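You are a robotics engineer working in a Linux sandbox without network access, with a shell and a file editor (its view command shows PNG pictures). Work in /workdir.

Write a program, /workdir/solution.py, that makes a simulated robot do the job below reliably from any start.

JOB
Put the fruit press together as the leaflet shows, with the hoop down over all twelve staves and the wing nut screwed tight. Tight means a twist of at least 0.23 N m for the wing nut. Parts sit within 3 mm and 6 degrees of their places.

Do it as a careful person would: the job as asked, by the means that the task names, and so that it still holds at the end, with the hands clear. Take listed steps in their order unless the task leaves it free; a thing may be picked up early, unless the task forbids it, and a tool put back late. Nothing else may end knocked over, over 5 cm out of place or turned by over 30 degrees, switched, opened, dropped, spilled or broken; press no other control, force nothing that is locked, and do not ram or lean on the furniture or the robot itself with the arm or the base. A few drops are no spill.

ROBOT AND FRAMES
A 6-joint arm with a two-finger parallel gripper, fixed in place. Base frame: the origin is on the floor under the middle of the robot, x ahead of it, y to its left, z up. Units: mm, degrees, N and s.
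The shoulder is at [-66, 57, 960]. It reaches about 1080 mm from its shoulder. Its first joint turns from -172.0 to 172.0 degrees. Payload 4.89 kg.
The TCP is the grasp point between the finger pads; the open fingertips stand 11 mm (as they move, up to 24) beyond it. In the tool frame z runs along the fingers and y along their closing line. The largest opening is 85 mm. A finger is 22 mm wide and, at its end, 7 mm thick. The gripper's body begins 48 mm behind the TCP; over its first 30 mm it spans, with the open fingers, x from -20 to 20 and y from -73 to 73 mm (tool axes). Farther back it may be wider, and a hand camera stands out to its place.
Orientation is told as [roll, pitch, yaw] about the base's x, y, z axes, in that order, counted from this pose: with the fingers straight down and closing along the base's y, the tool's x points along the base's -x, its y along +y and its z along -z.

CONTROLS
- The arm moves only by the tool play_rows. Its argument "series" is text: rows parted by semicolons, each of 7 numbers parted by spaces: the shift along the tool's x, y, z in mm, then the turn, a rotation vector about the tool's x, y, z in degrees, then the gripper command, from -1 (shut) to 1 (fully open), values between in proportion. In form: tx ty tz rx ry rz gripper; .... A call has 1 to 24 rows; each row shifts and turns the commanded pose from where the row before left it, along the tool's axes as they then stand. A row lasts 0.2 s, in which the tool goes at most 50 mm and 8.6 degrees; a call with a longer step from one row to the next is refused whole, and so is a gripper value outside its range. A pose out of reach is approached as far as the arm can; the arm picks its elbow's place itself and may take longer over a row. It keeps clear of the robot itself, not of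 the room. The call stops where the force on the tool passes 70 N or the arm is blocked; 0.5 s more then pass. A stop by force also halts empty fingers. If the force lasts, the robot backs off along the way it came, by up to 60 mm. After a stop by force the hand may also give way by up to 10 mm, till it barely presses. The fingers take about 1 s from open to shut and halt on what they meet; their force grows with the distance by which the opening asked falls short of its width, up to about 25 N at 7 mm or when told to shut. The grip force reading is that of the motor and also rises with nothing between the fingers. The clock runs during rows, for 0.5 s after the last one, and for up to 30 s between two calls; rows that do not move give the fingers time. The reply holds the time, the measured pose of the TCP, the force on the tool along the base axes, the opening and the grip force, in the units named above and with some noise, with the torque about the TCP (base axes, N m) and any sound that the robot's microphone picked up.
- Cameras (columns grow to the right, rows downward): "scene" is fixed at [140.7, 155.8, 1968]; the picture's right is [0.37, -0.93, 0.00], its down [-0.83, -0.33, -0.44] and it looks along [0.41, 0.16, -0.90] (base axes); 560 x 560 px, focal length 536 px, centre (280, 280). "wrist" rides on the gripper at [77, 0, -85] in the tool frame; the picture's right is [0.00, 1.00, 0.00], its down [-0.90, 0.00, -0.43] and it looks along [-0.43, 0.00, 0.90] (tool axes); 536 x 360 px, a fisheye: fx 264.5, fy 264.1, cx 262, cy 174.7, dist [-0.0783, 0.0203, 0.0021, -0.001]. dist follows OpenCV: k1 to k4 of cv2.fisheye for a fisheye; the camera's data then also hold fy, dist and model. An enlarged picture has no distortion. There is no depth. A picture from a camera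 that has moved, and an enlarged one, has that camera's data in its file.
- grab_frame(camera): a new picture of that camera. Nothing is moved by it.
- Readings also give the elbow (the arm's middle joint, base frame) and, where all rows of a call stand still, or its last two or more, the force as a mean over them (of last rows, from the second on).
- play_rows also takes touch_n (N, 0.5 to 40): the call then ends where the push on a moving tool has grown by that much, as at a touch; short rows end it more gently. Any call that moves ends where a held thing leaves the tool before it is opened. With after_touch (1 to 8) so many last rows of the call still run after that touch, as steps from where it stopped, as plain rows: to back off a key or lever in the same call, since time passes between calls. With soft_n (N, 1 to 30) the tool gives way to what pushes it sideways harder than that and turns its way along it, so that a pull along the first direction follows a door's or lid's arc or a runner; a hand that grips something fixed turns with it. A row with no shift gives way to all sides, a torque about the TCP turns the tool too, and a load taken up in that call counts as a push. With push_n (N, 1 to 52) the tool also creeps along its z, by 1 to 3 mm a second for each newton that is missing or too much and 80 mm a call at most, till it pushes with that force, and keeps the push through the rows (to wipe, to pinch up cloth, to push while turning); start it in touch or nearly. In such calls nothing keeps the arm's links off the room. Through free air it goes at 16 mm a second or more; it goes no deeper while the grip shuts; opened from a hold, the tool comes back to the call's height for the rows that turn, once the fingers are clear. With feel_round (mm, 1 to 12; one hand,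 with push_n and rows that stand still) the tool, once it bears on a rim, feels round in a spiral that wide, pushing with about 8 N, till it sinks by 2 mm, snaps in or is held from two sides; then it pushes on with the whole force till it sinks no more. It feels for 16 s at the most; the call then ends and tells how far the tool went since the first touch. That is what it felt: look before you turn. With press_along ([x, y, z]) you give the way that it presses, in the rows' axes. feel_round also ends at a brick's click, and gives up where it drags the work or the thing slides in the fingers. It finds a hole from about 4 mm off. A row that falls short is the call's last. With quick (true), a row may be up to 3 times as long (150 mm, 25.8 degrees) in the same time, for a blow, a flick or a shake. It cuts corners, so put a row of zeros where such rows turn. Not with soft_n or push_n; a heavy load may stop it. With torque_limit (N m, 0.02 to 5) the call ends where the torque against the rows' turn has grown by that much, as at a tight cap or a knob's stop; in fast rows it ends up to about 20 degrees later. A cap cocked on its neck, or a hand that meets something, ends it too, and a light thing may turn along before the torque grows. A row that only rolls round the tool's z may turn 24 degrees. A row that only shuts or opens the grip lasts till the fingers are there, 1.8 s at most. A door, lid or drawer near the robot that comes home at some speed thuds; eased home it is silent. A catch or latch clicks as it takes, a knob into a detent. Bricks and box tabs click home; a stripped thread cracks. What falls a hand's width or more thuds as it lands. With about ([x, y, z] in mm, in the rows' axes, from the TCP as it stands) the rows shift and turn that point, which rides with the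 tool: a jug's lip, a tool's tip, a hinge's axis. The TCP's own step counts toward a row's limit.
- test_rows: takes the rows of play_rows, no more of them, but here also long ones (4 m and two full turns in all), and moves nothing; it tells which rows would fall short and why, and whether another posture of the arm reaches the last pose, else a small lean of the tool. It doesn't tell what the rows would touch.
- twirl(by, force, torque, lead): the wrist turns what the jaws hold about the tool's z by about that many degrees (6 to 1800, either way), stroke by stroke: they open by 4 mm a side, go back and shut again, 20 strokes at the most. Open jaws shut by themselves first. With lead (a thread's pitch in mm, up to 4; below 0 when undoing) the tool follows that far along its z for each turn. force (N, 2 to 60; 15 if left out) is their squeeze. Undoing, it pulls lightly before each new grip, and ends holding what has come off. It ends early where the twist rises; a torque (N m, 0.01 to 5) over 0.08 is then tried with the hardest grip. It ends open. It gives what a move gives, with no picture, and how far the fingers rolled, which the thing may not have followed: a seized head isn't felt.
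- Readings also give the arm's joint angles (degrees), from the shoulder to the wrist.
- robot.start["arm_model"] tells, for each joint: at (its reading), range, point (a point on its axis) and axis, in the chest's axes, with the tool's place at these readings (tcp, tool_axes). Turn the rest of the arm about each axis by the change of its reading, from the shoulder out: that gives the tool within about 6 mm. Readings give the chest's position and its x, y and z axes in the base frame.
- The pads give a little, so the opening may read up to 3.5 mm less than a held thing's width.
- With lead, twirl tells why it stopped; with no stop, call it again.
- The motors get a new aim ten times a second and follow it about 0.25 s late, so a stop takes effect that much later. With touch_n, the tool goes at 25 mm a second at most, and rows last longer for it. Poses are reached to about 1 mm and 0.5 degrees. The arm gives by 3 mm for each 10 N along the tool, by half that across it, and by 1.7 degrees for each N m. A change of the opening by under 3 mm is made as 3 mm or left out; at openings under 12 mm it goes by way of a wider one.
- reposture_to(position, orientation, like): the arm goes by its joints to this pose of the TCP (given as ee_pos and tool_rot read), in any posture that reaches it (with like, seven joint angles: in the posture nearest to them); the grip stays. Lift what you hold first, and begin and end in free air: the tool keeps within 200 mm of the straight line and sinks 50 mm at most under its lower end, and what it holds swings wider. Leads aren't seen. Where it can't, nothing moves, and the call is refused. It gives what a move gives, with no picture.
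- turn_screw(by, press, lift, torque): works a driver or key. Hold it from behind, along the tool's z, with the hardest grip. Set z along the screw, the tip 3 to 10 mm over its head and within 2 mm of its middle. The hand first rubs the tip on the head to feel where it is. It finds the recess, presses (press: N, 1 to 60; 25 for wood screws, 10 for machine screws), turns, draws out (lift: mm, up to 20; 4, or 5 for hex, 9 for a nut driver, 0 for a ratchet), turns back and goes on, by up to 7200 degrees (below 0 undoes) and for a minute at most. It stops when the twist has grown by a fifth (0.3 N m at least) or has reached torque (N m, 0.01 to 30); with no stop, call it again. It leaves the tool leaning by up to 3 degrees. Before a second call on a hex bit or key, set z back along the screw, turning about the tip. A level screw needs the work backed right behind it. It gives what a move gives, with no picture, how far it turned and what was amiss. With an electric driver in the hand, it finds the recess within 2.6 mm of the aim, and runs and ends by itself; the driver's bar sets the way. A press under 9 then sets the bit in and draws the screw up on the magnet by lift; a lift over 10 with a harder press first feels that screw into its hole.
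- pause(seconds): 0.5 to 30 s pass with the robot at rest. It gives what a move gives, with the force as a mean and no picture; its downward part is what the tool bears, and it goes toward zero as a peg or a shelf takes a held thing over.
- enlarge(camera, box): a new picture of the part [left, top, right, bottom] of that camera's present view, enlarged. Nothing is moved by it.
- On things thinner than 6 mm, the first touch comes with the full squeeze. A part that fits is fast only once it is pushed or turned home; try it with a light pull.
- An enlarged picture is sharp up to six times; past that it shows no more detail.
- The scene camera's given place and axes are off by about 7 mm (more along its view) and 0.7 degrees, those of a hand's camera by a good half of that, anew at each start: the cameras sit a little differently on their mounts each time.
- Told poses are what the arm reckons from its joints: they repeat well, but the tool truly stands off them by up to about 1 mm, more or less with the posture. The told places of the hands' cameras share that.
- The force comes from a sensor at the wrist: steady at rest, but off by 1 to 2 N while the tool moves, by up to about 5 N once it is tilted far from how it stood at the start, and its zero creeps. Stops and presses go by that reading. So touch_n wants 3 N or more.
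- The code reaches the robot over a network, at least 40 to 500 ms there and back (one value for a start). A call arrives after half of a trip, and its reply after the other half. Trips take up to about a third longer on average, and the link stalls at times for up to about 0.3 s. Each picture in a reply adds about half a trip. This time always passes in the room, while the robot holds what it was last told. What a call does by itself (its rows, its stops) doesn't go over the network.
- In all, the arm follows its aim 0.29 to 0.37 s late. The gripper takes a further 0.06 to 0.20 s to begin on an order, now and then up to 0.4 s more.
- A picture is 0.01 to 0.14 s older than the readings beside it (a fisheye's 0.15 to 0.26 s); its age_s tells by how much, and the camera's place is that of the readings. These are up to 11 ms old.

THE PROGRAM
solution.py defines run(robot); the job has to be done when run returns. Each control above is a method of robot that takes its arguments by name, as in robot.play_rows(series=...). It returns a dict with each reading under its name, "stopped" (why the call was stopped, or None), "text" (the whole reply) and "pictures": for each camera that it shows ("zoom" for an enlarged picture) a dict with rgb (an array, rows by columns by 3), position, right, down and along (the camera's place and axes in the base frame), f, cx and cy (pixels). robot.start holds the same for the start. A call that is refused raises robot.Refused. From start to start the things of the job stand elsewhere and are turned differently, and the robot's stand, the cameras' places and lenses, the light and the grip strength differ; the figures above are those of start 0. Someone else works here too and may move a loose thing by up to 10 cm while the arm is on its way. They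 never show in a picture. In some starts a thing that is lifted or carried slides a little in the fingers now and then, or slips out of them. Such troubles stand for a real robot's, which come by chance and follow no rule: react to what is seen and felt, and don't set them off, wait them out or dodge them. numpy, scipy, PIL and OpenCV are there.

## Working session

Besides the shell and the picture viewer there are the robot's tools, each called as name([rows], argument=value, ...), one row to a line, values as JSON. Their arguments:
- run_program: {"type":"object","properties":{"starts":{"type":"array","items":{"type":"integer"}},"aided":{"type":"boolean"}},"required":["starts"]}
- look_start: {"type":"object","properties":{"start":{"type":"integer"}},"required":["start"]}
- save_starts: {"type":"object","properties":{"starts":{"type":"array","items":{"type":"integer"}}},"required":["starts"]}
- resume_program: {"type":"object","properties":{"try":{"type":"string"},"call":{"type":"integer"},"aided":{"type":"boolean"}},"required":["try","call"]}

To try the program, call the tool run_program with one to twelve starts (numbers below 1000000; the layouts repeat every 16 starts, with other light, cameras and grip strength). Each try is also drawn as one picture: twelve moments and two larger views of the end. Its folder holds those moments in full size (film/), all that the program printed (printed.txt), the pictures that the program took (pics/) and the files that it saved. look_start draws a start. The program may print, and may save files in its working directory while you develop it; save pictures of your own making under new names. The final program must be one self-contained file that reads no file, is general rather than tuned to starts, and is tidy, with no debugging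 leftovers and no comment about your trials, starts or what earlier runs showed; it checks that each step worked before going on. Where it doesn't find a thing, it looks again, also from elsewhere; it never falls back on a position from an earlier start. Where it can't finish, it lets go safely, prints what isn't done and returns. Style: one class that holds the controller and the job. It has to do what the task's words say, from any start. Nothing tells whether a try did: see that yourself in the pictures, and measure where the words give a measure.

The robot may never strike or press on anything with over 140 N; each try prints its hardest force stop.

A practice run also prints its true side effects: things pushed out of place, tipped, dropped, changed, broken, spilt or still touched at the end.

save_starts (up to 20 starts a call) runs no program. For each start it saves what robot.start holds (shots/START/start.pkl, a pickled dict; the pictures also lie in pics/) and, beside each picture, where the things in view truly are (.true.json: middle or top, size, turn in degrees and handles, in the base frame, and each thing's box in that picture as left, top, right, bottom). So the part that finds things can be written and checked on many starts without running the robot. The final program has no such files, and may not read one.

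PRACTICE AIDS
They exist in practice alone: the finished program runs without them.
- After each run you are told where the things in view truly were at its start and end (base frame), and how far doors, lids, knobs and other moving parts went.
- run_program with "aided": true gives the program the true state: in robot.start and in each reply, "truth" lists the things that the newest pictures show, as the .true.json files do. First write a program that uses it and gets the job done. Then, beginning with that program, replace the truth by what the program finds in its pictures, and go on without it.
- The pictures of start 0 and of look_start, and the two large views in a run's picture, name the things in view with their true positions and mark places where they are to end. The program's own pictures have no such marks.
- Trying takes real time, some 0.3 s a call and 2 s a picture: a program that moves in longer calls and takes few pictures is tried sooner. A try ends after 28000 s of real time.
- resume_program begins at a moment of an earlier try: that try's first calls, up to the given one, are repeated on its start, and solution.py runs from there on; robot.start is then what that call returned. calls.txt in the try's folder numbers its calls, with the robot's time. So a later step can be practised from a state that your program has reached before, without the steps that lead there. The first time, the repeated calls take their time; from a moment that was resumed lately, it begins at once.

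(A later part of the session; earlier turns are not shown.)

```bash
cd /workdir; cat src/a_vision.py
```

```text
"""Puts the fruit press together in the leaflet's order.

Every part is found by fitting its outline to pictures of the hand camera, which is first
calibrated on the pan. A part is measured again in the fingers before it is set in, and is
lowered by touch. The hand leans, so that the tall spindle passes beside its palm.

Lengths are in mm and angles in degrees. Poses are 4 x 4 matrices; a part's frame lies in the
middle of its underside, with z along its axis.
"""
from contextlib import suppress
from functools import lru_cache
from itertools import islice, product
from types import SimpleNamespace

import cv2
import numpy as np
from scipy.ndimage import maximum_filter
from scipy.spatial.transform import Rotation

# ---------------------------------------------------------------------------------- shapes

PAN_FLOOR, SOCKET_TOP, SPINDLE_TOP = 42.0, 62.0, 216.5
SOCKET_RADIUS = 62.0
BOARD = 10.0
STAVE = (-12.6, 12.6, -4.6, 4.6, 0.4, 104.6)


def shape(height, radius, solids, circles=(), sides=(), lines=()):
    """A part's model. Solids are rings (r0, r1, z0, z1) or boxes (x0, x1, y0, y1, z0, z1); its
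    outline is made of circles (r, z), cylinder sides (r, z0, z1) and groups of straight lines."""
    return SimpleNamespace(height=height, radius=radius, solids=solids, circles=circles,
                           sides=sides, lines=lines)


def at_each_socket(*lines):
    """Lines given for one socket, repeated for all twelve."""
    return [Rotation.from_euler("z", angle, degrees=True).apply(line)
            for angle in range(0, 360, 30) for line in lines]


def mirrored(*ends):
    """A line and its mirror images in the part's two upright planes of symmetry."""
    return list({tuple(sorted((i * x, j * y, z) for x, y, z in ends)) for i in (-1, 1) for j in (-1, 1)})


SHAPES = {
    "pan": shape(
        SPINDLE_TOP, 102,
        [(0, 101, 28, PAN_FLOOR), (98.2, 101.4, 28, 55), (54.8, 55.8, 28, 61), (69.5, 71, 28, 61.4), (0, 5.5, 28, 216.1)],
        circles=[(101.8, 55.8), (97.7, 55.8), (4, SPINDLE_TOP)], sides=[(5.7, 150, 208)],
        lines=[at_each_socket([(r, -12, z), (r, 12, z)])
               for r, z in ((53.5, 62), (56.6, 60.4), (67.4, 60.4), (71.4, 62))]
        + [at_each_socket(*[[(58, y, 60.4), (66, y, 60.4)] for y in (-13.4, 13.4)])]),
    "spout": shape(
        48, 128, [(100, 128, -5, 5, 37, 47)],
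        lines=[[[(104, y, 42), (126, y, 42)]] for y in (-6, 6)] + [[[(128, -5, 45), (128, 5, 45)]]]),
    "strainer": shape(
        19, 51, [(7, 51, 0, 3), (7, 12, 0, 19)],
        circles=[(51, 3), (12, 19), (7.7, 19)], sides=[(12, 5, 17)]),
    "ram": shape(
        90, 50, [(7, 50, 0, 18.3), (7, 21, 0, 90)],
        circles=[(50, 18.3), (21, 90), (8.7, 90), (6.6, 88)], sides=[(21, 25, 85)]),
    "stave": shape(
        105, 14, [STAVE],
        lines=[mirrored((-12.7, 4.7, z), (12.7, 4.7, z)) + mirrored((12.7, -4.7, z), (12.7, 4.7, z))
               for z in (104.7, 0.3)] + [mirrored((12.8, 4.9, 22), (12.8, 4.9, 102))]),
    "held stave": shape(
        105, 14, [STAVE],
        lines=[mirrored((x, -3.6, z), (x, 3.6, z)) for x, z in ((11.8, 105), (13, 103.8), (12.8, 0.8))]
        + [mirrored((12.8, 4.9, z0), (12.8, 4.9, z1)) for z0, z1 in ((2, 14), (20, 80))]),
    "hoop": shape(
        28, 74, [(69.5, 74, 0, 27.4), (60, 74, 13, 15)],
        circles=[(74, 28), (71.7, 28), (69.2, 25.5), (59.7, 15)]),
    "block": shape(
        18, 27, [(7.5, 27, 0, 18)],
        circles=[(27, 18), (8.7, 18), (6.7, 16)], sides=[(27, 3, 15)]),
    "washer": shape(
        10, 20, [(7.3, 20, 0, 10)],
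        circles=[(20, 10), (8, 10), (6.8, 8.6)], sides=[(20, 2, 8)]),
    "nut": shape(
        32, 34, [(7, 14, 0, 22.5), *[(*x, -3.9, 3.9, *z) for x0, x1, z in (
            (14, 20, (8.5, 22.5)), (20, 25, (10.5, 27)), (25, 33.2, (13, 30.6))) for x in ((x0, x1), (-x1, -x0))]],
        circles=[(13.9, 22.5), (7.9, 22.5), (6.4, 21), (14.1, 0.3)], sides=[(14.1, 2, 20)],
        lines=[mirrored((15, 4.2, 23.5), (24.5, 4.2, 31)), mirrored((15, 4.2, 6.2), (32, 4.2, 12.2)),
               mirrored((33.4, 4.2, 14), (33.4, 4.2, 30)),
               mirrored((26, 4.2, 31), (33, 4.2, 31)) + mirrored((33.6, -3, 31), (33.6, 3, 31))]),
}


# -------------------------------------------------------------------------------- geometry

def turn(vector):
    return cv2.Rodrigues(np.radians(np.array(vector, float)))[0]


def turn_vector(rotation):
    return Rotation.from_matrix(rotation).as_rotvec(degrees=True)


def frame(position=(0, 0, 0), rotation=np.eye(3)):
    pose = np.eye(4)
    pose[:3, :3], pose[:3, 3] = rotation, position
    return pose


def upright(position, yaw=0.0):
    return frame(position, turn([0, 0, yaw]))


def shifted(pose, by):
    return frame(by) @ pose


def nudged(pose, step):
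    """The pose after a shift and a turn along its own axes."""
    return pose @ frame(step[:3], turn(step[3:]))


def inverse(pose):
    return frame(-pose[:3, :3].T @ pose[:3, 3], pose[:3, :3].T)


def carry(pose, points):
    return np.asarray(points, float) @ pose[:3, :3].T + pose[:3, 3]


def yaw_of(pose):
    return np.degrees(np.arctan2(-pose[0, 1], pose[1, 1]))


def lean_of(pose):
    return np.degrees(np.arccos(np.clip(pose[2, 2], -1, 1)))


def wrap(angle, period=360.0):
    return (angle + period / 2) % period - period / 2


def apart(a, b):
    """The level distance between two poses."""
    return np.linalg.norm(a[:2, 3] - b[:2, 3])


def distance(bodies, points):
    """The signed distance of each point from the nearest of the bodies, given as (pose, solids)."""
    nearest = np.full(points.shape[:-1], np.inf)
    for pose, solids in bodies:
        x, y, z = np.moveaxis(carry(inverse(pose), points), -1, 0)
        for solid in solids:
            along = (np.hypot(x, y), z) if len(solid) == 4 else (x, y, z)
            bounds = [-np.inf, *solid[1:]] if len(solid) == 4 and solid[0] == 0 else solid
            gaps = np.array([np.maximum(low - v, v - high)
                             for v, low, high in zip(along, bounds[::2], bounds[1::2])])
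            outside = np.sqrt((np.maximum(gaps, 0) ** 2).sum(0))
            nearest = np.minimum(nearest, outside + np.minimum(gaps.max(0), 0))
    return nearest


def skin(solids, spacing=8.0):
    """Points over the surfaces of the solids."""
    def steps(low, high):
        return np.linspace(low, high, int(np.ceil((high - low) / spacing)) + 1)

    points = []
    for solid in solids:
        if len(solid) == 4:
            angles = steps(0, 2 * np.pi * solid[1]) / solid[1]
            points += [(solid[1] * np.cos(a), solid[1] * np.sin(a), z)
                       for a in angles for z in steps(*solid[2:])]
        else:
            grid = np.stack(np.meshgrid(*map(steps, solid[::2], solid[1::2])), -1).reshape(-1, 3)
            points += list(grid[((grid == solid[::2]) | (grid == solid[1::2])).any(1)])
    return np.array(points)


# --------------------------------------------------------------------------------- pictures

def make_view(picture, mount=None, blockers=()):
    """A picture with its camera's pose; mount corrects the told pose, blockers hide things."""
    told = frame(picture["position"], np.c_[picture["right"], picture["down"], picture["along"]])
    image = cv2.GaussianBlur(np.sqrt(picture["rgb"].astype(np.float32)) * 16, (0, 0), 0.8)
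    return SimpleNamespace(
        rgb=picture["rgb"], image=image, field=edge_field(image), told=told, blockers=blockers,
        pose=told if mount is None else nudged(told, mount), f=picture["f"],
        centre=np.array([picture["cx"], picture["cy"]]), lens=picture.get("dist"))


def project(view, points, camera=None):
    local = carry(inverse(view.pose if camera is None else camera), points)
    flat = local[..., :2] / np.maximum(local[..., 2:], 1.0)
    if view.lens is not None:
        spread = np.linalg.norm(flat, axis=-1, keepdims=True) + 1e-9
        angle = np.arctan(spread)
        flat = flat / spread * angle * np.polyval([*view.lens[::-1], 1], angle ** 2)
    return flat * view.f + view.centre


def pixel_size(view, point):
    return np.linalg.norm(point - view.pose[:3, 3]) / view.f


def in_picture(view, pixels, margin=3):
    size = np.array(view.rgb.shape[1::-1])
    return ((pixels > margin) & (pixels < size - 1 - margin)).all(-1)


def sample(image, pixels):
    grid = np.atleast_3d(pixels) if pixels.ndim == 3 else pixels[:, None]
    values = cv2.remap(image, grid.astype(np.float32), None, cv2.INTER_LINEAR,
                       borderMode=cv2.BORDER_REPLICATE)
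    return values if pixels.ndim == 3 else values[:, 0]


def edge_field(image):
    """Per pixel, the doubled direction of the colour gradient, of length 0 (flat) to 1 (an edge)."""
    gx, gy = (cv2.Sobel(image, cv2.CV_32F, *order, scale=1 / 8) for order in ((1, 0), (0, 1)))
    field = np.dstack([(gx * gx - gy * gy).sum(2), 2 * (gx * gy).sum(2)])
    square = np.linalg.norm(field, axis=2, keepdims=True) + 1e-6
    return field / (square + max(2.0, 6 * float(np.median(square))))


def doubled(normals):
    return np.stack([normals[..., 0] ** 2 - normals[..., 1] ** 2,
                     2 * normals[..., 0] * normals[..., 1]], -1)


@lru_cache(maxsize=None)
def fixed_outline(kind):
    """Rows of point, direction and group number along a part's circles and lines."""
    rows = []
    for group, (r, z) in enumerate(SHAPES[kind].circles):
        for a in np.linspace(0, 2 * np.pi, int(20 + r), endpoint=False):
            rows.append([r * np.cos(a), r * np.sin(a), z, -np.sin(a), np.cos(a), 0, group])
    for group, lines in enumerate(SHAPES[kind].lines, len(SHAPES[kind].circles)):
        for start, end in np.array(lines, float):
            length = np.linalg.norm(end - start)
            count = int(2.5 + length / 6) if kind == "pan" else int(3 + length / 5)
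            rows += [[*(start + (end - start) * (i + 0.5) / count), *(end - start) / length, group]
                     for i in range(count)]
    return np.array(rows)


def outline(view, kind, pose, others=()):
    """The points, directions and groups of the part's outline that the view can see."""
    eye = carry(inverse(pose), view.pose[:3, 3])
    rows = [fixed_outline(kind)]
    for r, z0, z1 in SHAPES[kind].sides:
        if np.hypot(*eye[:2]) > 1.5 * r:
            for side in (-1, 1):
                a = np.arctan2(eye[1], eye[0]) + side * np.arccos(r / np.hypot(*eye[:2]))
                rows.append([[r * np.cos(a), r * np.sin(a), z, 0, 0, 1, rows[0][-1, 6] + 1]
                             for z in np.linspace(z0, z1, int(3 + (z1 - z0) / 5))])
    rows = np.vstack(rows)
    rows = rows[in_picture(view, project(view, carry(pose, rows[:, :3])))]
    points = carry(pose, rows[:, :3])
    rays = view.pose[:3, 3] - points
    lengths = np.linalg.norm(rays, axis=1)
    near = np.cumsum(np.linspace(0.8, 7, 44))[:, None, None] * rays / lengths[:, None] + points
    seen = distance([(pose, SHAPES[kind].solids)], near).min(0, initial=1) > -0.05
    others = [body for body in others if apart(body[0], pose) < 260]
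    seen &= distance(others, near).min(0, initial=9) > 1.0
    if view.blockers:
        far = np.minimum(np.linspace(40, 160, 25)[:, None], lengths) / lengths
        seen &= distance(view.blockers, view.pose[:3, 3] - far[..., None] * rays).min(0, initial=9) > 0.3
    return rows[seen, :3], rows[seen, 3:6], rows[seen, 6].astype(int)


def traced(view, pose, points, directions):
    """Where outline points lie in the picture, and the outline's normals there."""
    pixels = project(view, carry(pose, points))
    along = project(view, carry(pose, points + 0.5 * directions)) - pixels
    along /= np.linalg.norm(along, axis=-1, keepdims=True) + 1e-9
    return pixels, np.stack([-along[..., 1], along[..., 0]], -1)


def nearest_edges(view, pixels, normals, reach):
    """For each pixel, the offset along its normal to the likeliest edge, and whether one is there."""
    offsets = np.arange(-np.ceil(reach) - 1.5, np.ceil(reach) + 1.6, 0.5)
    along = np.c_[-normals[:, 1], normals[:, 0]]
    profile = sum(sample(view.image, (pixels + k * along)[:, None] + offsets[:, None] * normals[:, None])
                  for k in (-1.5, 0, 1.5)) / 3
    slope = np.linalg.norm(profile[:, 2:] - profile[:, :-2], axis=2)
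    before, here, after = slope[:, :-2], slope[:, 1:-1], slope[:, 2:]
    offsets = offsets[2:-2]
    merit = np.where((here >= before) & (here > after) & (here > 2),
                     np.sqrt(here) * np.exp(-(offsets / reach) ** 2), 0)
    rows, best = np.arange(len(pixels)), merit.argmax(1)
    before, here, after = before[rows, best], here[rows, best], after[rows, best]
    fine = 0.25 * (before - after) / np.minimum(before - 2 * here + after, -1e-6)
    return offsets[best] + fine, merit[rows, best] > 0


def support(views, kind, pose, others=()):
    """How well the pictures show the part's outline at this pose: about 0 (not) to 1 (fully)."""
    values, groups = [], []
    for view in views:
        points, directions, group = outline(view, kind, pose, others)
        if len(points):
            pixels, normals = traced(view, pose, points, directions)
            offset, found = nearest_edges(view, pixels, normals, 1.5)
            close = found * np.exp(-(offset / max(1.0, 0.6 / pixel_size(view, pose[:3, 3]))) ** 2)
            there = pixels + (found * offset)[:, None] * normals
            values.append(close * (sample(view.field, there) * doubled(normals)).sum(1))
            groups.append(group)
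    if sum(map(len, values)) < 16:
        return 0.0
    values, groups = np.concatenate(values), np.concatenate(groups)
    weights = 1 / np.sqrt(np.bincount(groups)[groups])
    return float(np.average(values, weights=weights))


def fit(views, kind, pose, spread, others=(), start=np.zeros(6), pivot=np.zeros(3), mount=None,
        reaches=(2.0, 1.2, 0.7, 0.5)):
    """Draws the part's outline onto the pictures' edges, beginning one step (start) from the pose.
    spread is the doubt about the pose along and about its own axes, which go through the pivot.
    With mount, the camera's mount is fitted too, in place."""
    spread = np.r_[spread, [5, 5, 5, 0.5, 0.5, 0.5] if mount is not None else np.zeros(6)]
    free = np.flatnonzero(spread)
    state = np.r_[start, np.zeros(6) if mount is None else mount]

    def pose_at(state):
        return nudged(pose @ frame(pivot), state[:6]) @ frame(-pivot)

    def pixels_at(view, points, state):
        camera = None if mount is None else nudged(view.told, state[6:])
        return project(view, carry(pose_at(state), points), camera)

    outlines = [outline(view, kind, pose_at(state), others) for view in views]
    for reach in reaches:
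        slopes, misses = [np.zeros((0, len(free)))], [np.zeros(0)]
        for view, (points, directions, _) in zip(views, outlines):
            if len(points) < 6:
                continue
            pixels, normals = traced(view, pose_at(state), points, directions)
            pixel = pixel_size(view, carry(pose, points.mean(0)))
            offset, found = nearest_edges(view, pixels, normals, max(1.3, reach / pixel))
            moved = [((pixels_at(view, points, state + 0.01 * np.eye(12)[i]) - pixels) * normals).sum(1)
                     for i in free]
            slopes.append(np.array(moved).T[found] * pixel / 0.01)
            misses.append(offset[found] * pixel)
        slopes, misses, step = np.vstack(slopes), np.concatenate(misses), np.zeros(len(free))
        for scale in reach * np.array([1, 0.6, 0.4, 0.3, 0.3]):
            weighted = slopes.T / (1 + ((misses - slopes @ step) / scale) ** 2) / 0.5 ** 2
            step = np.linalg.solve(weighted @ slopes + np.diag(spread[free] ** -2.0),
                                   weighted @ misses - state[free] / spread[free] ** 2)
        state[free] += step
        if mount is not None:
            mount[:] = state[6:]
            for view in views:
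                view.pose = nudged(view.told, mount)
    return pose_at(state)


def refine(views, kind, pose, spread, others=(), pivot=np.zeros(3), tries=2):
    """The part's pose and its support, searched for within 2.5 spreads of the given pose."""
    spread = np.array(spread, float)
    lever = np.sqrt(((fixed_outline(kind)[:, None, :3] - pivot) ** 2 * (1 - np.eye(3))).sum(2).max(0))
    travel = 2.5 * spread * np.r_[1, 1, 1, np.radians(lever)]
    grain = next(g for g in np.arange(0.6, 9, 0.2) if np.prod(2 * (travel // g) + 1) < 5000)
    axes = [np.arange(-n, n + 1) * 2.5 * s / max(n, 1) for n, s in zip(travel // grain, spread)]
    steps = np.stack(np.meshgrid(*axes, indexing="ij"), -1).reshape(-1, 6)
    rotations = Rotation.from_rotvec(steps[:, 3:], degrees=True).as_matrix()
    scores = -0.004 * ((steps / np.maximum(spread, 1e-6)) ** 2).sum(1)
    for view in views:
        points, directions, groups = outline(view, kind, pose, others)
        keep = slice(None, None, len(points) // 150 + 1)
        points, directions, groups = points[keep], directions[keep], groups[keep]
        if len(points) > 5:
            normals = traced(view, pose, points, directions)[1]
            moved = (points - pivot) @ rotations.transpose(0, 2, 1) + pivot + steps[:, None, :3]
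            field = cv2.GaussianBlur(view.field, (0, 0), 0.4 * grain / pixel_size(view, pose[:3, 3]))
            meeting = (sample(field, project(view, carry(pose, moved))) * doubled(normals)).sum(2)
            scores += np.average(meeting, 1, 1 / np.sqrt(np.bincount(groups)[groups])) / len(views)
    scores = scores.reshape([len(axis) for axis in axes])
    peaks = np.flatnonzero(scores == maximum_filter(scores, 3))
    fits = [fit(views, kind, pose, spread, others, steps[i], pivot, reaches=(grain, 0.8, 0.6, 0.5))
            for i in peaks[np.argsort(-scores.flat[peaks])][:tries]]
    return max(((support(views, kind, found, others), found) for found in fits), key=lambda item: item[0])


def plan_view(view, centre, half, z, pixel):
    """The picture as seen from straight above on the level z; rows run along x, columns along y."""
    steps = np.arange(-half, half, pixel)
    grid = np.stack(np.meshgrid(centre[0] + steps, centre[1] + steps, [z], indexing="ij"), -1)[:, :, 0]
    pixels = project(view, grid)
    coarse = pixel / pixel_size(view, [*centre[:2], z])
    image = cv2.GaussianBlur(view.image, (0, 0), 0.4 * coarse) if coarse > 1.5 else view.image
    return sample(image, pixels), in_picture(view, pixels), grid


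def scan(view, kind, centre, half, levels, yaws=(0.0,), pixel=1.2, count=6):
    """The likeliest upright poses of a part on the given levels, as (score, pose), best first."""
    rows = fixed_outline(kind)
    rows = rows[(np.abs(rows[:, 5]) < 0.7) & (rows[:, 2] > 1) & (rows[:, 2] < 200)]
    heights = np.where(rows[:, 5] == 0, rows[:, 2], np.round(rows[:, 2] / 6) * 6)
    weights = 1 / np.sqrt(np.bincount(rows[:, 6].astype(int))[rows[:, 6].astype(int)])
    size = int(np.hypot(rows[:, 0], rows[:, 1]).max() / pixel) + 2
    found = []
    for level in levels:
        scores = np.zeros(len(yaws), object)
        for z in np.unique(heights):
            image, valid, grid = plan_view(view, centre, half + size * pixel, level + z, pixel)
            field = cv2.GaussianBlur(edge_field(image) * valid[..., None], (0, 0), 0.6)
            layer = heights == z
            for i, yaw in enumerate(yaws):
                spots = np.rint(rows[layer, :3] @ turn([0, 0, yaw]).T / pixel).astype(int) + size
                normals = (rows[layer, 3:6] @ turn([0, 0, yaw]).T)[:, :2] * [1, -1]
                normals /= np.linalg.norm(normals, axis=1, keepdims=True)
                kernel = np.zeros((2 * size + 1, 2 * size + 1, 2), np.float32)
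                np.add.at(kernel, (spots[:, 0], spots[:, 1]), doubled(normals) * weights[layer, None])
                scores[i] = scores[i] + cv2.matchTemplate(field, kernel, cv2.TM_CCORR)
        scores = np.array(list(scores)) / weights.sum()
        best = scores.max(0)
        for i, j in np.argwhere((best == maximum_filter(best, int(14 / pixel))) & (best > 0.15)):
            found.append((float(best[i, j]), upright([*grid[i + size, j + size, :2], level],
                                                     yaws[scores[:, i, j].argmax()])))
    return sorted(found, key=lambda item: -item[0])[:count]
```

```bash
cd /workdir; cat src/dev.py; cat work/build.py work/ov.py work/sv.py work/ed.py
```

```text
# ======================================================================= DEV ONLY
import pickle, time, traceback
np.set_printoptions(suppress=True, precision=1, linewidth=200)


def short(v):
    if isinstance(v, np.ndarray) and v.shape == (4, 4):
        lean = lean_of(v)
        return f"<{v[0,3]:.1f},{v[1,3]:.1f},{v[2,3]:.1f} y{yaw_of(v):.1f} l{min(lean,180-lean):.1f}>"
    if isinstance(v, SimpleNamespace):
        if hasattr(v, 'rgb'): return f"view{getattr(v,'n','')}"
        if hasattr(v, 'name'): return v.name
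        if hasattr(v, 'kind'): return f"{v.kind}{short(v.pose)}" + (f"s{v.score:.2f}" if hasattr(v, 'score') else '')
        return 'ns'
    if isinstance(v, (float, np.floating)): return f"{v:.2f}"
    if isinstance(v, (list, tuple)):
        return '[' + ','.join(short(x) for x in v[:6]) + (',..' if len(v) > 6 else '') + ']'
    return str(v)[:60]


class Spy:
    def __init__(s, robot): s.r = robot; s.start = robot.start; s.Refused = robot.Refused; s.n = 0; s.last = robot.start; s.t = 0
    def __getattr__(s, name):
        def call(**kw):
            s.n += 1
            r = getattr(s.r, name)(**kw); s.last = r; s.t = r.get('time', s.t)
            if any(w in r['text'] for w in ('sound', 'hear', 'thud', 'click', 'crack', 'left the')): print('      TEXT', [l for l in r['text'].split('\n') if any(w in l for w in ('sound', 'hear', 'thud', 'click', 'crack', 'left the'))])
            if name == 'test_rows' and 'would fall short' in r: print('      SHORT', r['text'][:110])
            if name == 'play_rows' and any(w in r['text'] for w in ('out of reach', 'leant')): print('      REACH', [l[:150] for l in r['text'].split('\n') if 'reach' in l or 'leant' in l])
            if (r.get('stopped') and 'as much as was asked' not in r['stopped']) or name in ('twirl',):
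                print(f"      #{s.n} {name} stopped={str(r.get('stopped')).replace('the force on the tool changed by as much as was asked','TOUCH').split('; the commanded pose now')[0]}", {k: v for k, v in r.items() if not k.startswith('stopped') and k not in ('stopped','text','time','ee_pos','tool_rot','force','moment','gripper_width','gripper_force','joint angles','elbow','pictures','chest position','chest axes','truth',"joints allow a turn about the tool's z of")})
            return r
        return call


class Dev(FruitPress):
    def __init__(s, robot):
        s.depth = 0; s.log = []; s.t0 = time.time()
        super().__init__(Spy(robot))
    def play(s, poses, **o):
        ok = super().play(poses, **o)
        e = inverse(s.tool) @ poses[-1]
        if VERBOSE or not ok or 'torque_limit' in o or (len(s.seated) == 20 and not s.held):
            print('  ' * s.depth + f"#{s.robot.n} t{s.robot.t:.0f} play{o if o else ''} n{len(poses)} ok={ok} {short(s.tool)} err{s.tool[:3,3]-poses[-1][:3,3]}{turn_vector(e[:3,:3])} F{s.force} M[{s.moment[0]:.2f} {s.moment[1]:.2f} {s.moment[2]:.2f}] w{s.width}")
        return ok
    def refit(s, views, kind, pose, others):
        r = super().refit(views, kind, pose, others)
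        if len(views) == 2 and not hasattr(views[1], 'spot'): print('  ' * s.depth + f"refit {kind} {short(pose)} -> {short(r[1])} s{r[0]:.2f} near {support(views[1:], kind, r[1], others):.2f} view{views[1].n}")
        return r
    def travel(s, plans):
        r = super().travel(plans)
        if r != 0: print('  ' * s.depth + f'#{s.robot.n} travel = {r}')
        s.j1 = min(getattr(s, 'j1', 99), s.angles[0])
        return r
    def approach(s, part, how):
        r = super().approach(part, how)
        if r: print('  ' * s.depth + f'#{s.robot.n} approach {short(part)} {r} room {s.room(hold(part.pose, how, *r), how.opening, s.obstacles(part)):.1f} {short(s.tool)} q{s.angles}')
        return r
    def look(s, point, radius):
        v = super().look(point, radius); v.n = len(s.log)
        ok, jpg = cv2.imencode('.jpg', v.rgb, [cv2.IMWRITE_JPEG_QUALITY, 97, cv2.IMWRITE_JPEG_SAMPLING_FACTOR, cv2.IMWRITE_JPEG_SAMPLING_FACTOR_444])
        s.log.append(dict(png=jpg, told=v.told, f=v.f, centre=v.centre, tool=s.tool, width=s.width, mount=s.mount.copy(), point=point, call=s.robot.n, pan=s.pan, held=s.held and (s.held.kind, s.held.pose), nseated=len(s.seated), loose=[(p.kind, p.pose) for p in s.loose]))
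        return v
    def state(s):
        return {k: v for k, v in s.__dict__.items() if k not in ('robot', 'log', 'lens', 'depth', 't0')}


def traced_method(name):
    inner = getattr(FruitPress, name)
    def method(s, *a, **k):
        if name in CHECKPOINTS:
            pickle.dump(s.state(), open(f'state_{s.robot.n:04d}.pkl', 'wb'))
        if name in HEADS: print('  ' * s.depth + f"#{s.robot.n} t{s.robot.t:.0f} real{time.time()-s.t0:.0f} > {name}({','.join(short(x) for x in a)})")
        s.depth += 1; before = s.held and s.held.pose; n0 = len(LAST)
        try: r = inner(s, *a, **k)
        finally: s.depth -= 1
        print('  ' * s.depth + f"#{s.robot.n} {name}({','.join(short(x) for x in a[:3])}) = {short(r)}" + (f"  pan{short(s.pan)} mount{np.round(s.mount,2).tolist()}" if name == 'calibrate' else '') + (f"  pan{short(s.pan)} s{short(LAST[n0:])}" if name == 'track_pan' else '') + (f" s{short(LAST[n0:])} moved{short(inverse(before) @ s.held.pose)}{turn_vector((inverse(before) @ s.held.pose)[:3,:3])} w{s.width}" if name == 'measure_held' and s.held else '') + (f" gap{s.rise(a[0], s.tool @ s.held.pose):.1f}" if name == 'lower' and s.held else '') + (f" s{max(LAST[-{'nut':18,'stave':1}.get(a[0].kind,2):]):.2f} rel{short(inverse(s.pan @ a[0].seat) @ r)}" if name == 'locate' and r is not None else '') + (f" Mz{s.moment[2]:.2f} {short(s.tool)}" if name in ('twist', 'spin') else '') + (f" w{s.width}" if name == 'grasp' else ''))
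        if name == 'take_stock': print('  ' * s.depth + '  loose', ' '.join(short(p) for p in s.loose))
        return r
    return method


LAST = [0]
_refine = refine
def refine(*a, **k):
    r = _refine(*a, **k); LAST.append(r[0])
    return r
VERBOSE = False
CHECKPOINTS = ('fit_in', 'place', 'tighten')
HEADS = ('fit_in', 'pick', 'place', 'tighten', 'find_press', 'take_stock')
QUIET = ('note', 'play', 'go', 'set_jaws', 'within_reach', 'overhead', 'travel', 'look', 'vantages', 'route', 'view_of', 'bodies', 'press_bodies', 'refit', 'room', 'survey', 'seat_of', 'over_seat', 'gap', 'hiding_pan', 'awkwardness', 'measure_pan', 'obstacles', 'approach', 'rise', 'roll', 'assemble', 'note_surroundings')
for _name, _f in list(vars(FruitPress).items()):
    if callable(_f) and not _name.startswith('_') and _name not in QUIET:
        setattr(Dev, _name, traced_method(_name))
RESUME = None
MAIN = lambda d: d.assemble()
#EXTRA#


def run(robot):
    if RESUME is not None:
        st = pickle.loads(RESUME)
        d = Dev.__new__(Dev); d.depth = 0; d.log = []; d.t0 = time.time(); d.__dict__.update(st)
        d.robot = Spy(robot); d.robot.n = RESUME_CALL
        d.lens = make_view(robot.grab_frame(camera='wrist')['pictures']['wrist']); d.robot.n += 1
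        d.steps = leaflet(); d.seated = d.steps[:len(d.seated)]
    else:
        d = Dev(robot)
    try:
        MAIN(d)
    except Exception:
        print(traceback.format_exc())
    finally:
        print('END real', time.time() - d.t0, 'sim', d.robot.t, 'calls', d.robot.n, 'pics', len(d.log), 'min j1', getattr(d, 'j1', None))
        pickle.dump(d.log, open('log.pkl', 'wb'))
"""build.py            -> final solution
   build.py dev [extra.py] [state.pkl] -> dev build"""
import sys,re
s=open('/workdir/src/a_vision.py').read()+open('/workdir/src/b_robot.py').read()
if len(sys.argv)>1:
    extra=''
    for a in sys.argv[2:]:
        if a.endswith('.py'): extra+=open(a).read()+'\n'
        elif a.endswith('.pkl'): extra+=f"RESUME = {open(a,'rb').read()!r}\nRESUME_CALL = {int(re.findall(r'state_(\d+)',a)[0])}\n"
        else: extra+=a+'\n'
    s+=open('/workdir/src/dev.py').read().replace('#EXTRA#',extra)
open('/workdir/solution.py','w').write(s)
compile(s,'solution.py','exec')
import sys,pickle,time,glob; sys.path.insert(0,'/workdir/work')
from mont import mont
exec(open('/workdir/src/a_vision.py').read()+open('/workdir/src/b_robot.py').read())
np.set_printoptions(suppress=True,precision=1,linewidth=200)
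def sp(v):
    return f"<{v[0,3]:.1f},{v[1,3]:.1f},{v[2,3]:.1f} y{yaw_of(v):.1f} l{lean_of(v):.1f}>"
def overlay(v,items,scale=2,others=()):
    im=cv2.resize(v.rgb,None,fx=scale,fy=scale,interpolation=cv2.INTER_CUBIC).copy()
    for kind,pose in items:
        pts,d,g=outline(v,kind,pose,others)
        if not len(pts): continue
        px=project(v,carry(pose,pts))
        for (x,y),gg in zip(px,g):
            cv2.circle(im,(int(round((x+.5)*scale-.5)),int(round((y+.5)*scale-.5))),1,[(0,255,0),(0,255,255),(255,0,255),(0,0,255)][gg%4],-1)
    return im
def load(run):
    d=sorted(glob.glob(f'/workdir/runs/{run}') or glob.glob(f'/workdir/runs/{run}*'))[-1]
    return pickle.load(open(d+'/log.pkl','rb'))
def view(l,mount=None):
    t=l['told']
    return make_view(dict(rgb=cv2.imdecode(l['png'],1),position=t[:3,3],right=t[:3,0],down=t[:3,1],along=t[:3,2],f=l['f'],cx=l['centre'][0],cy=l['centre'][1]),l['mount'] if mount is None else np.array(mount,float),[(l['tool'],hand_solids(round(l['width'])))])
"""sv.py RUN COLS SCALE idx... : pictures of a run with what the program believed next"""
from ov import *
L=load(sys.argv[1]); S=leaflet(); ims=[]
for a in sys.argv[4:]:
    i=int(a.rstrip('r')); l=L[i]; v=view(l); n=L[min(i+1,len(L)-1)]; items=[]
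    if not a.endswith('r'):
        items=list(n['loose'])
        if n['pan'] is not None: items+=[('pan',n['pan'])]
        if l['held'] and n['held']: items+=[(n['held'][0],l['tool']@n['held'][1])]
    im=overlay(v,items,float(sys.argv[3])); cv2.putText(im,f"{i} #{l['call']}",(5,18),0,.6,(0,0,255),2); ims.append(im)
mont(ims,'/workdir/work/v.png',int(sys.argv[2]))
class Ed:
    def __init__(s,p='/workdir/src/b_robot.py'): s.p=p; s.s=open(p).read()
    def sub(s,old,new,all=False):
        assert s.s.count(old)==1 or (all and s.s.count(old)>0),(s.s.count(old),old)
        s.s=s.s.replace(old,new)
    def between(s,a,b,new):
        i=s.s.index(a); j=s.s.index(b,i+1) if b else len(s.s)
        s.s=s.s[:i]+new+s.s[j:]
    def save(s): open(s.p,'w').write(s.s)
```

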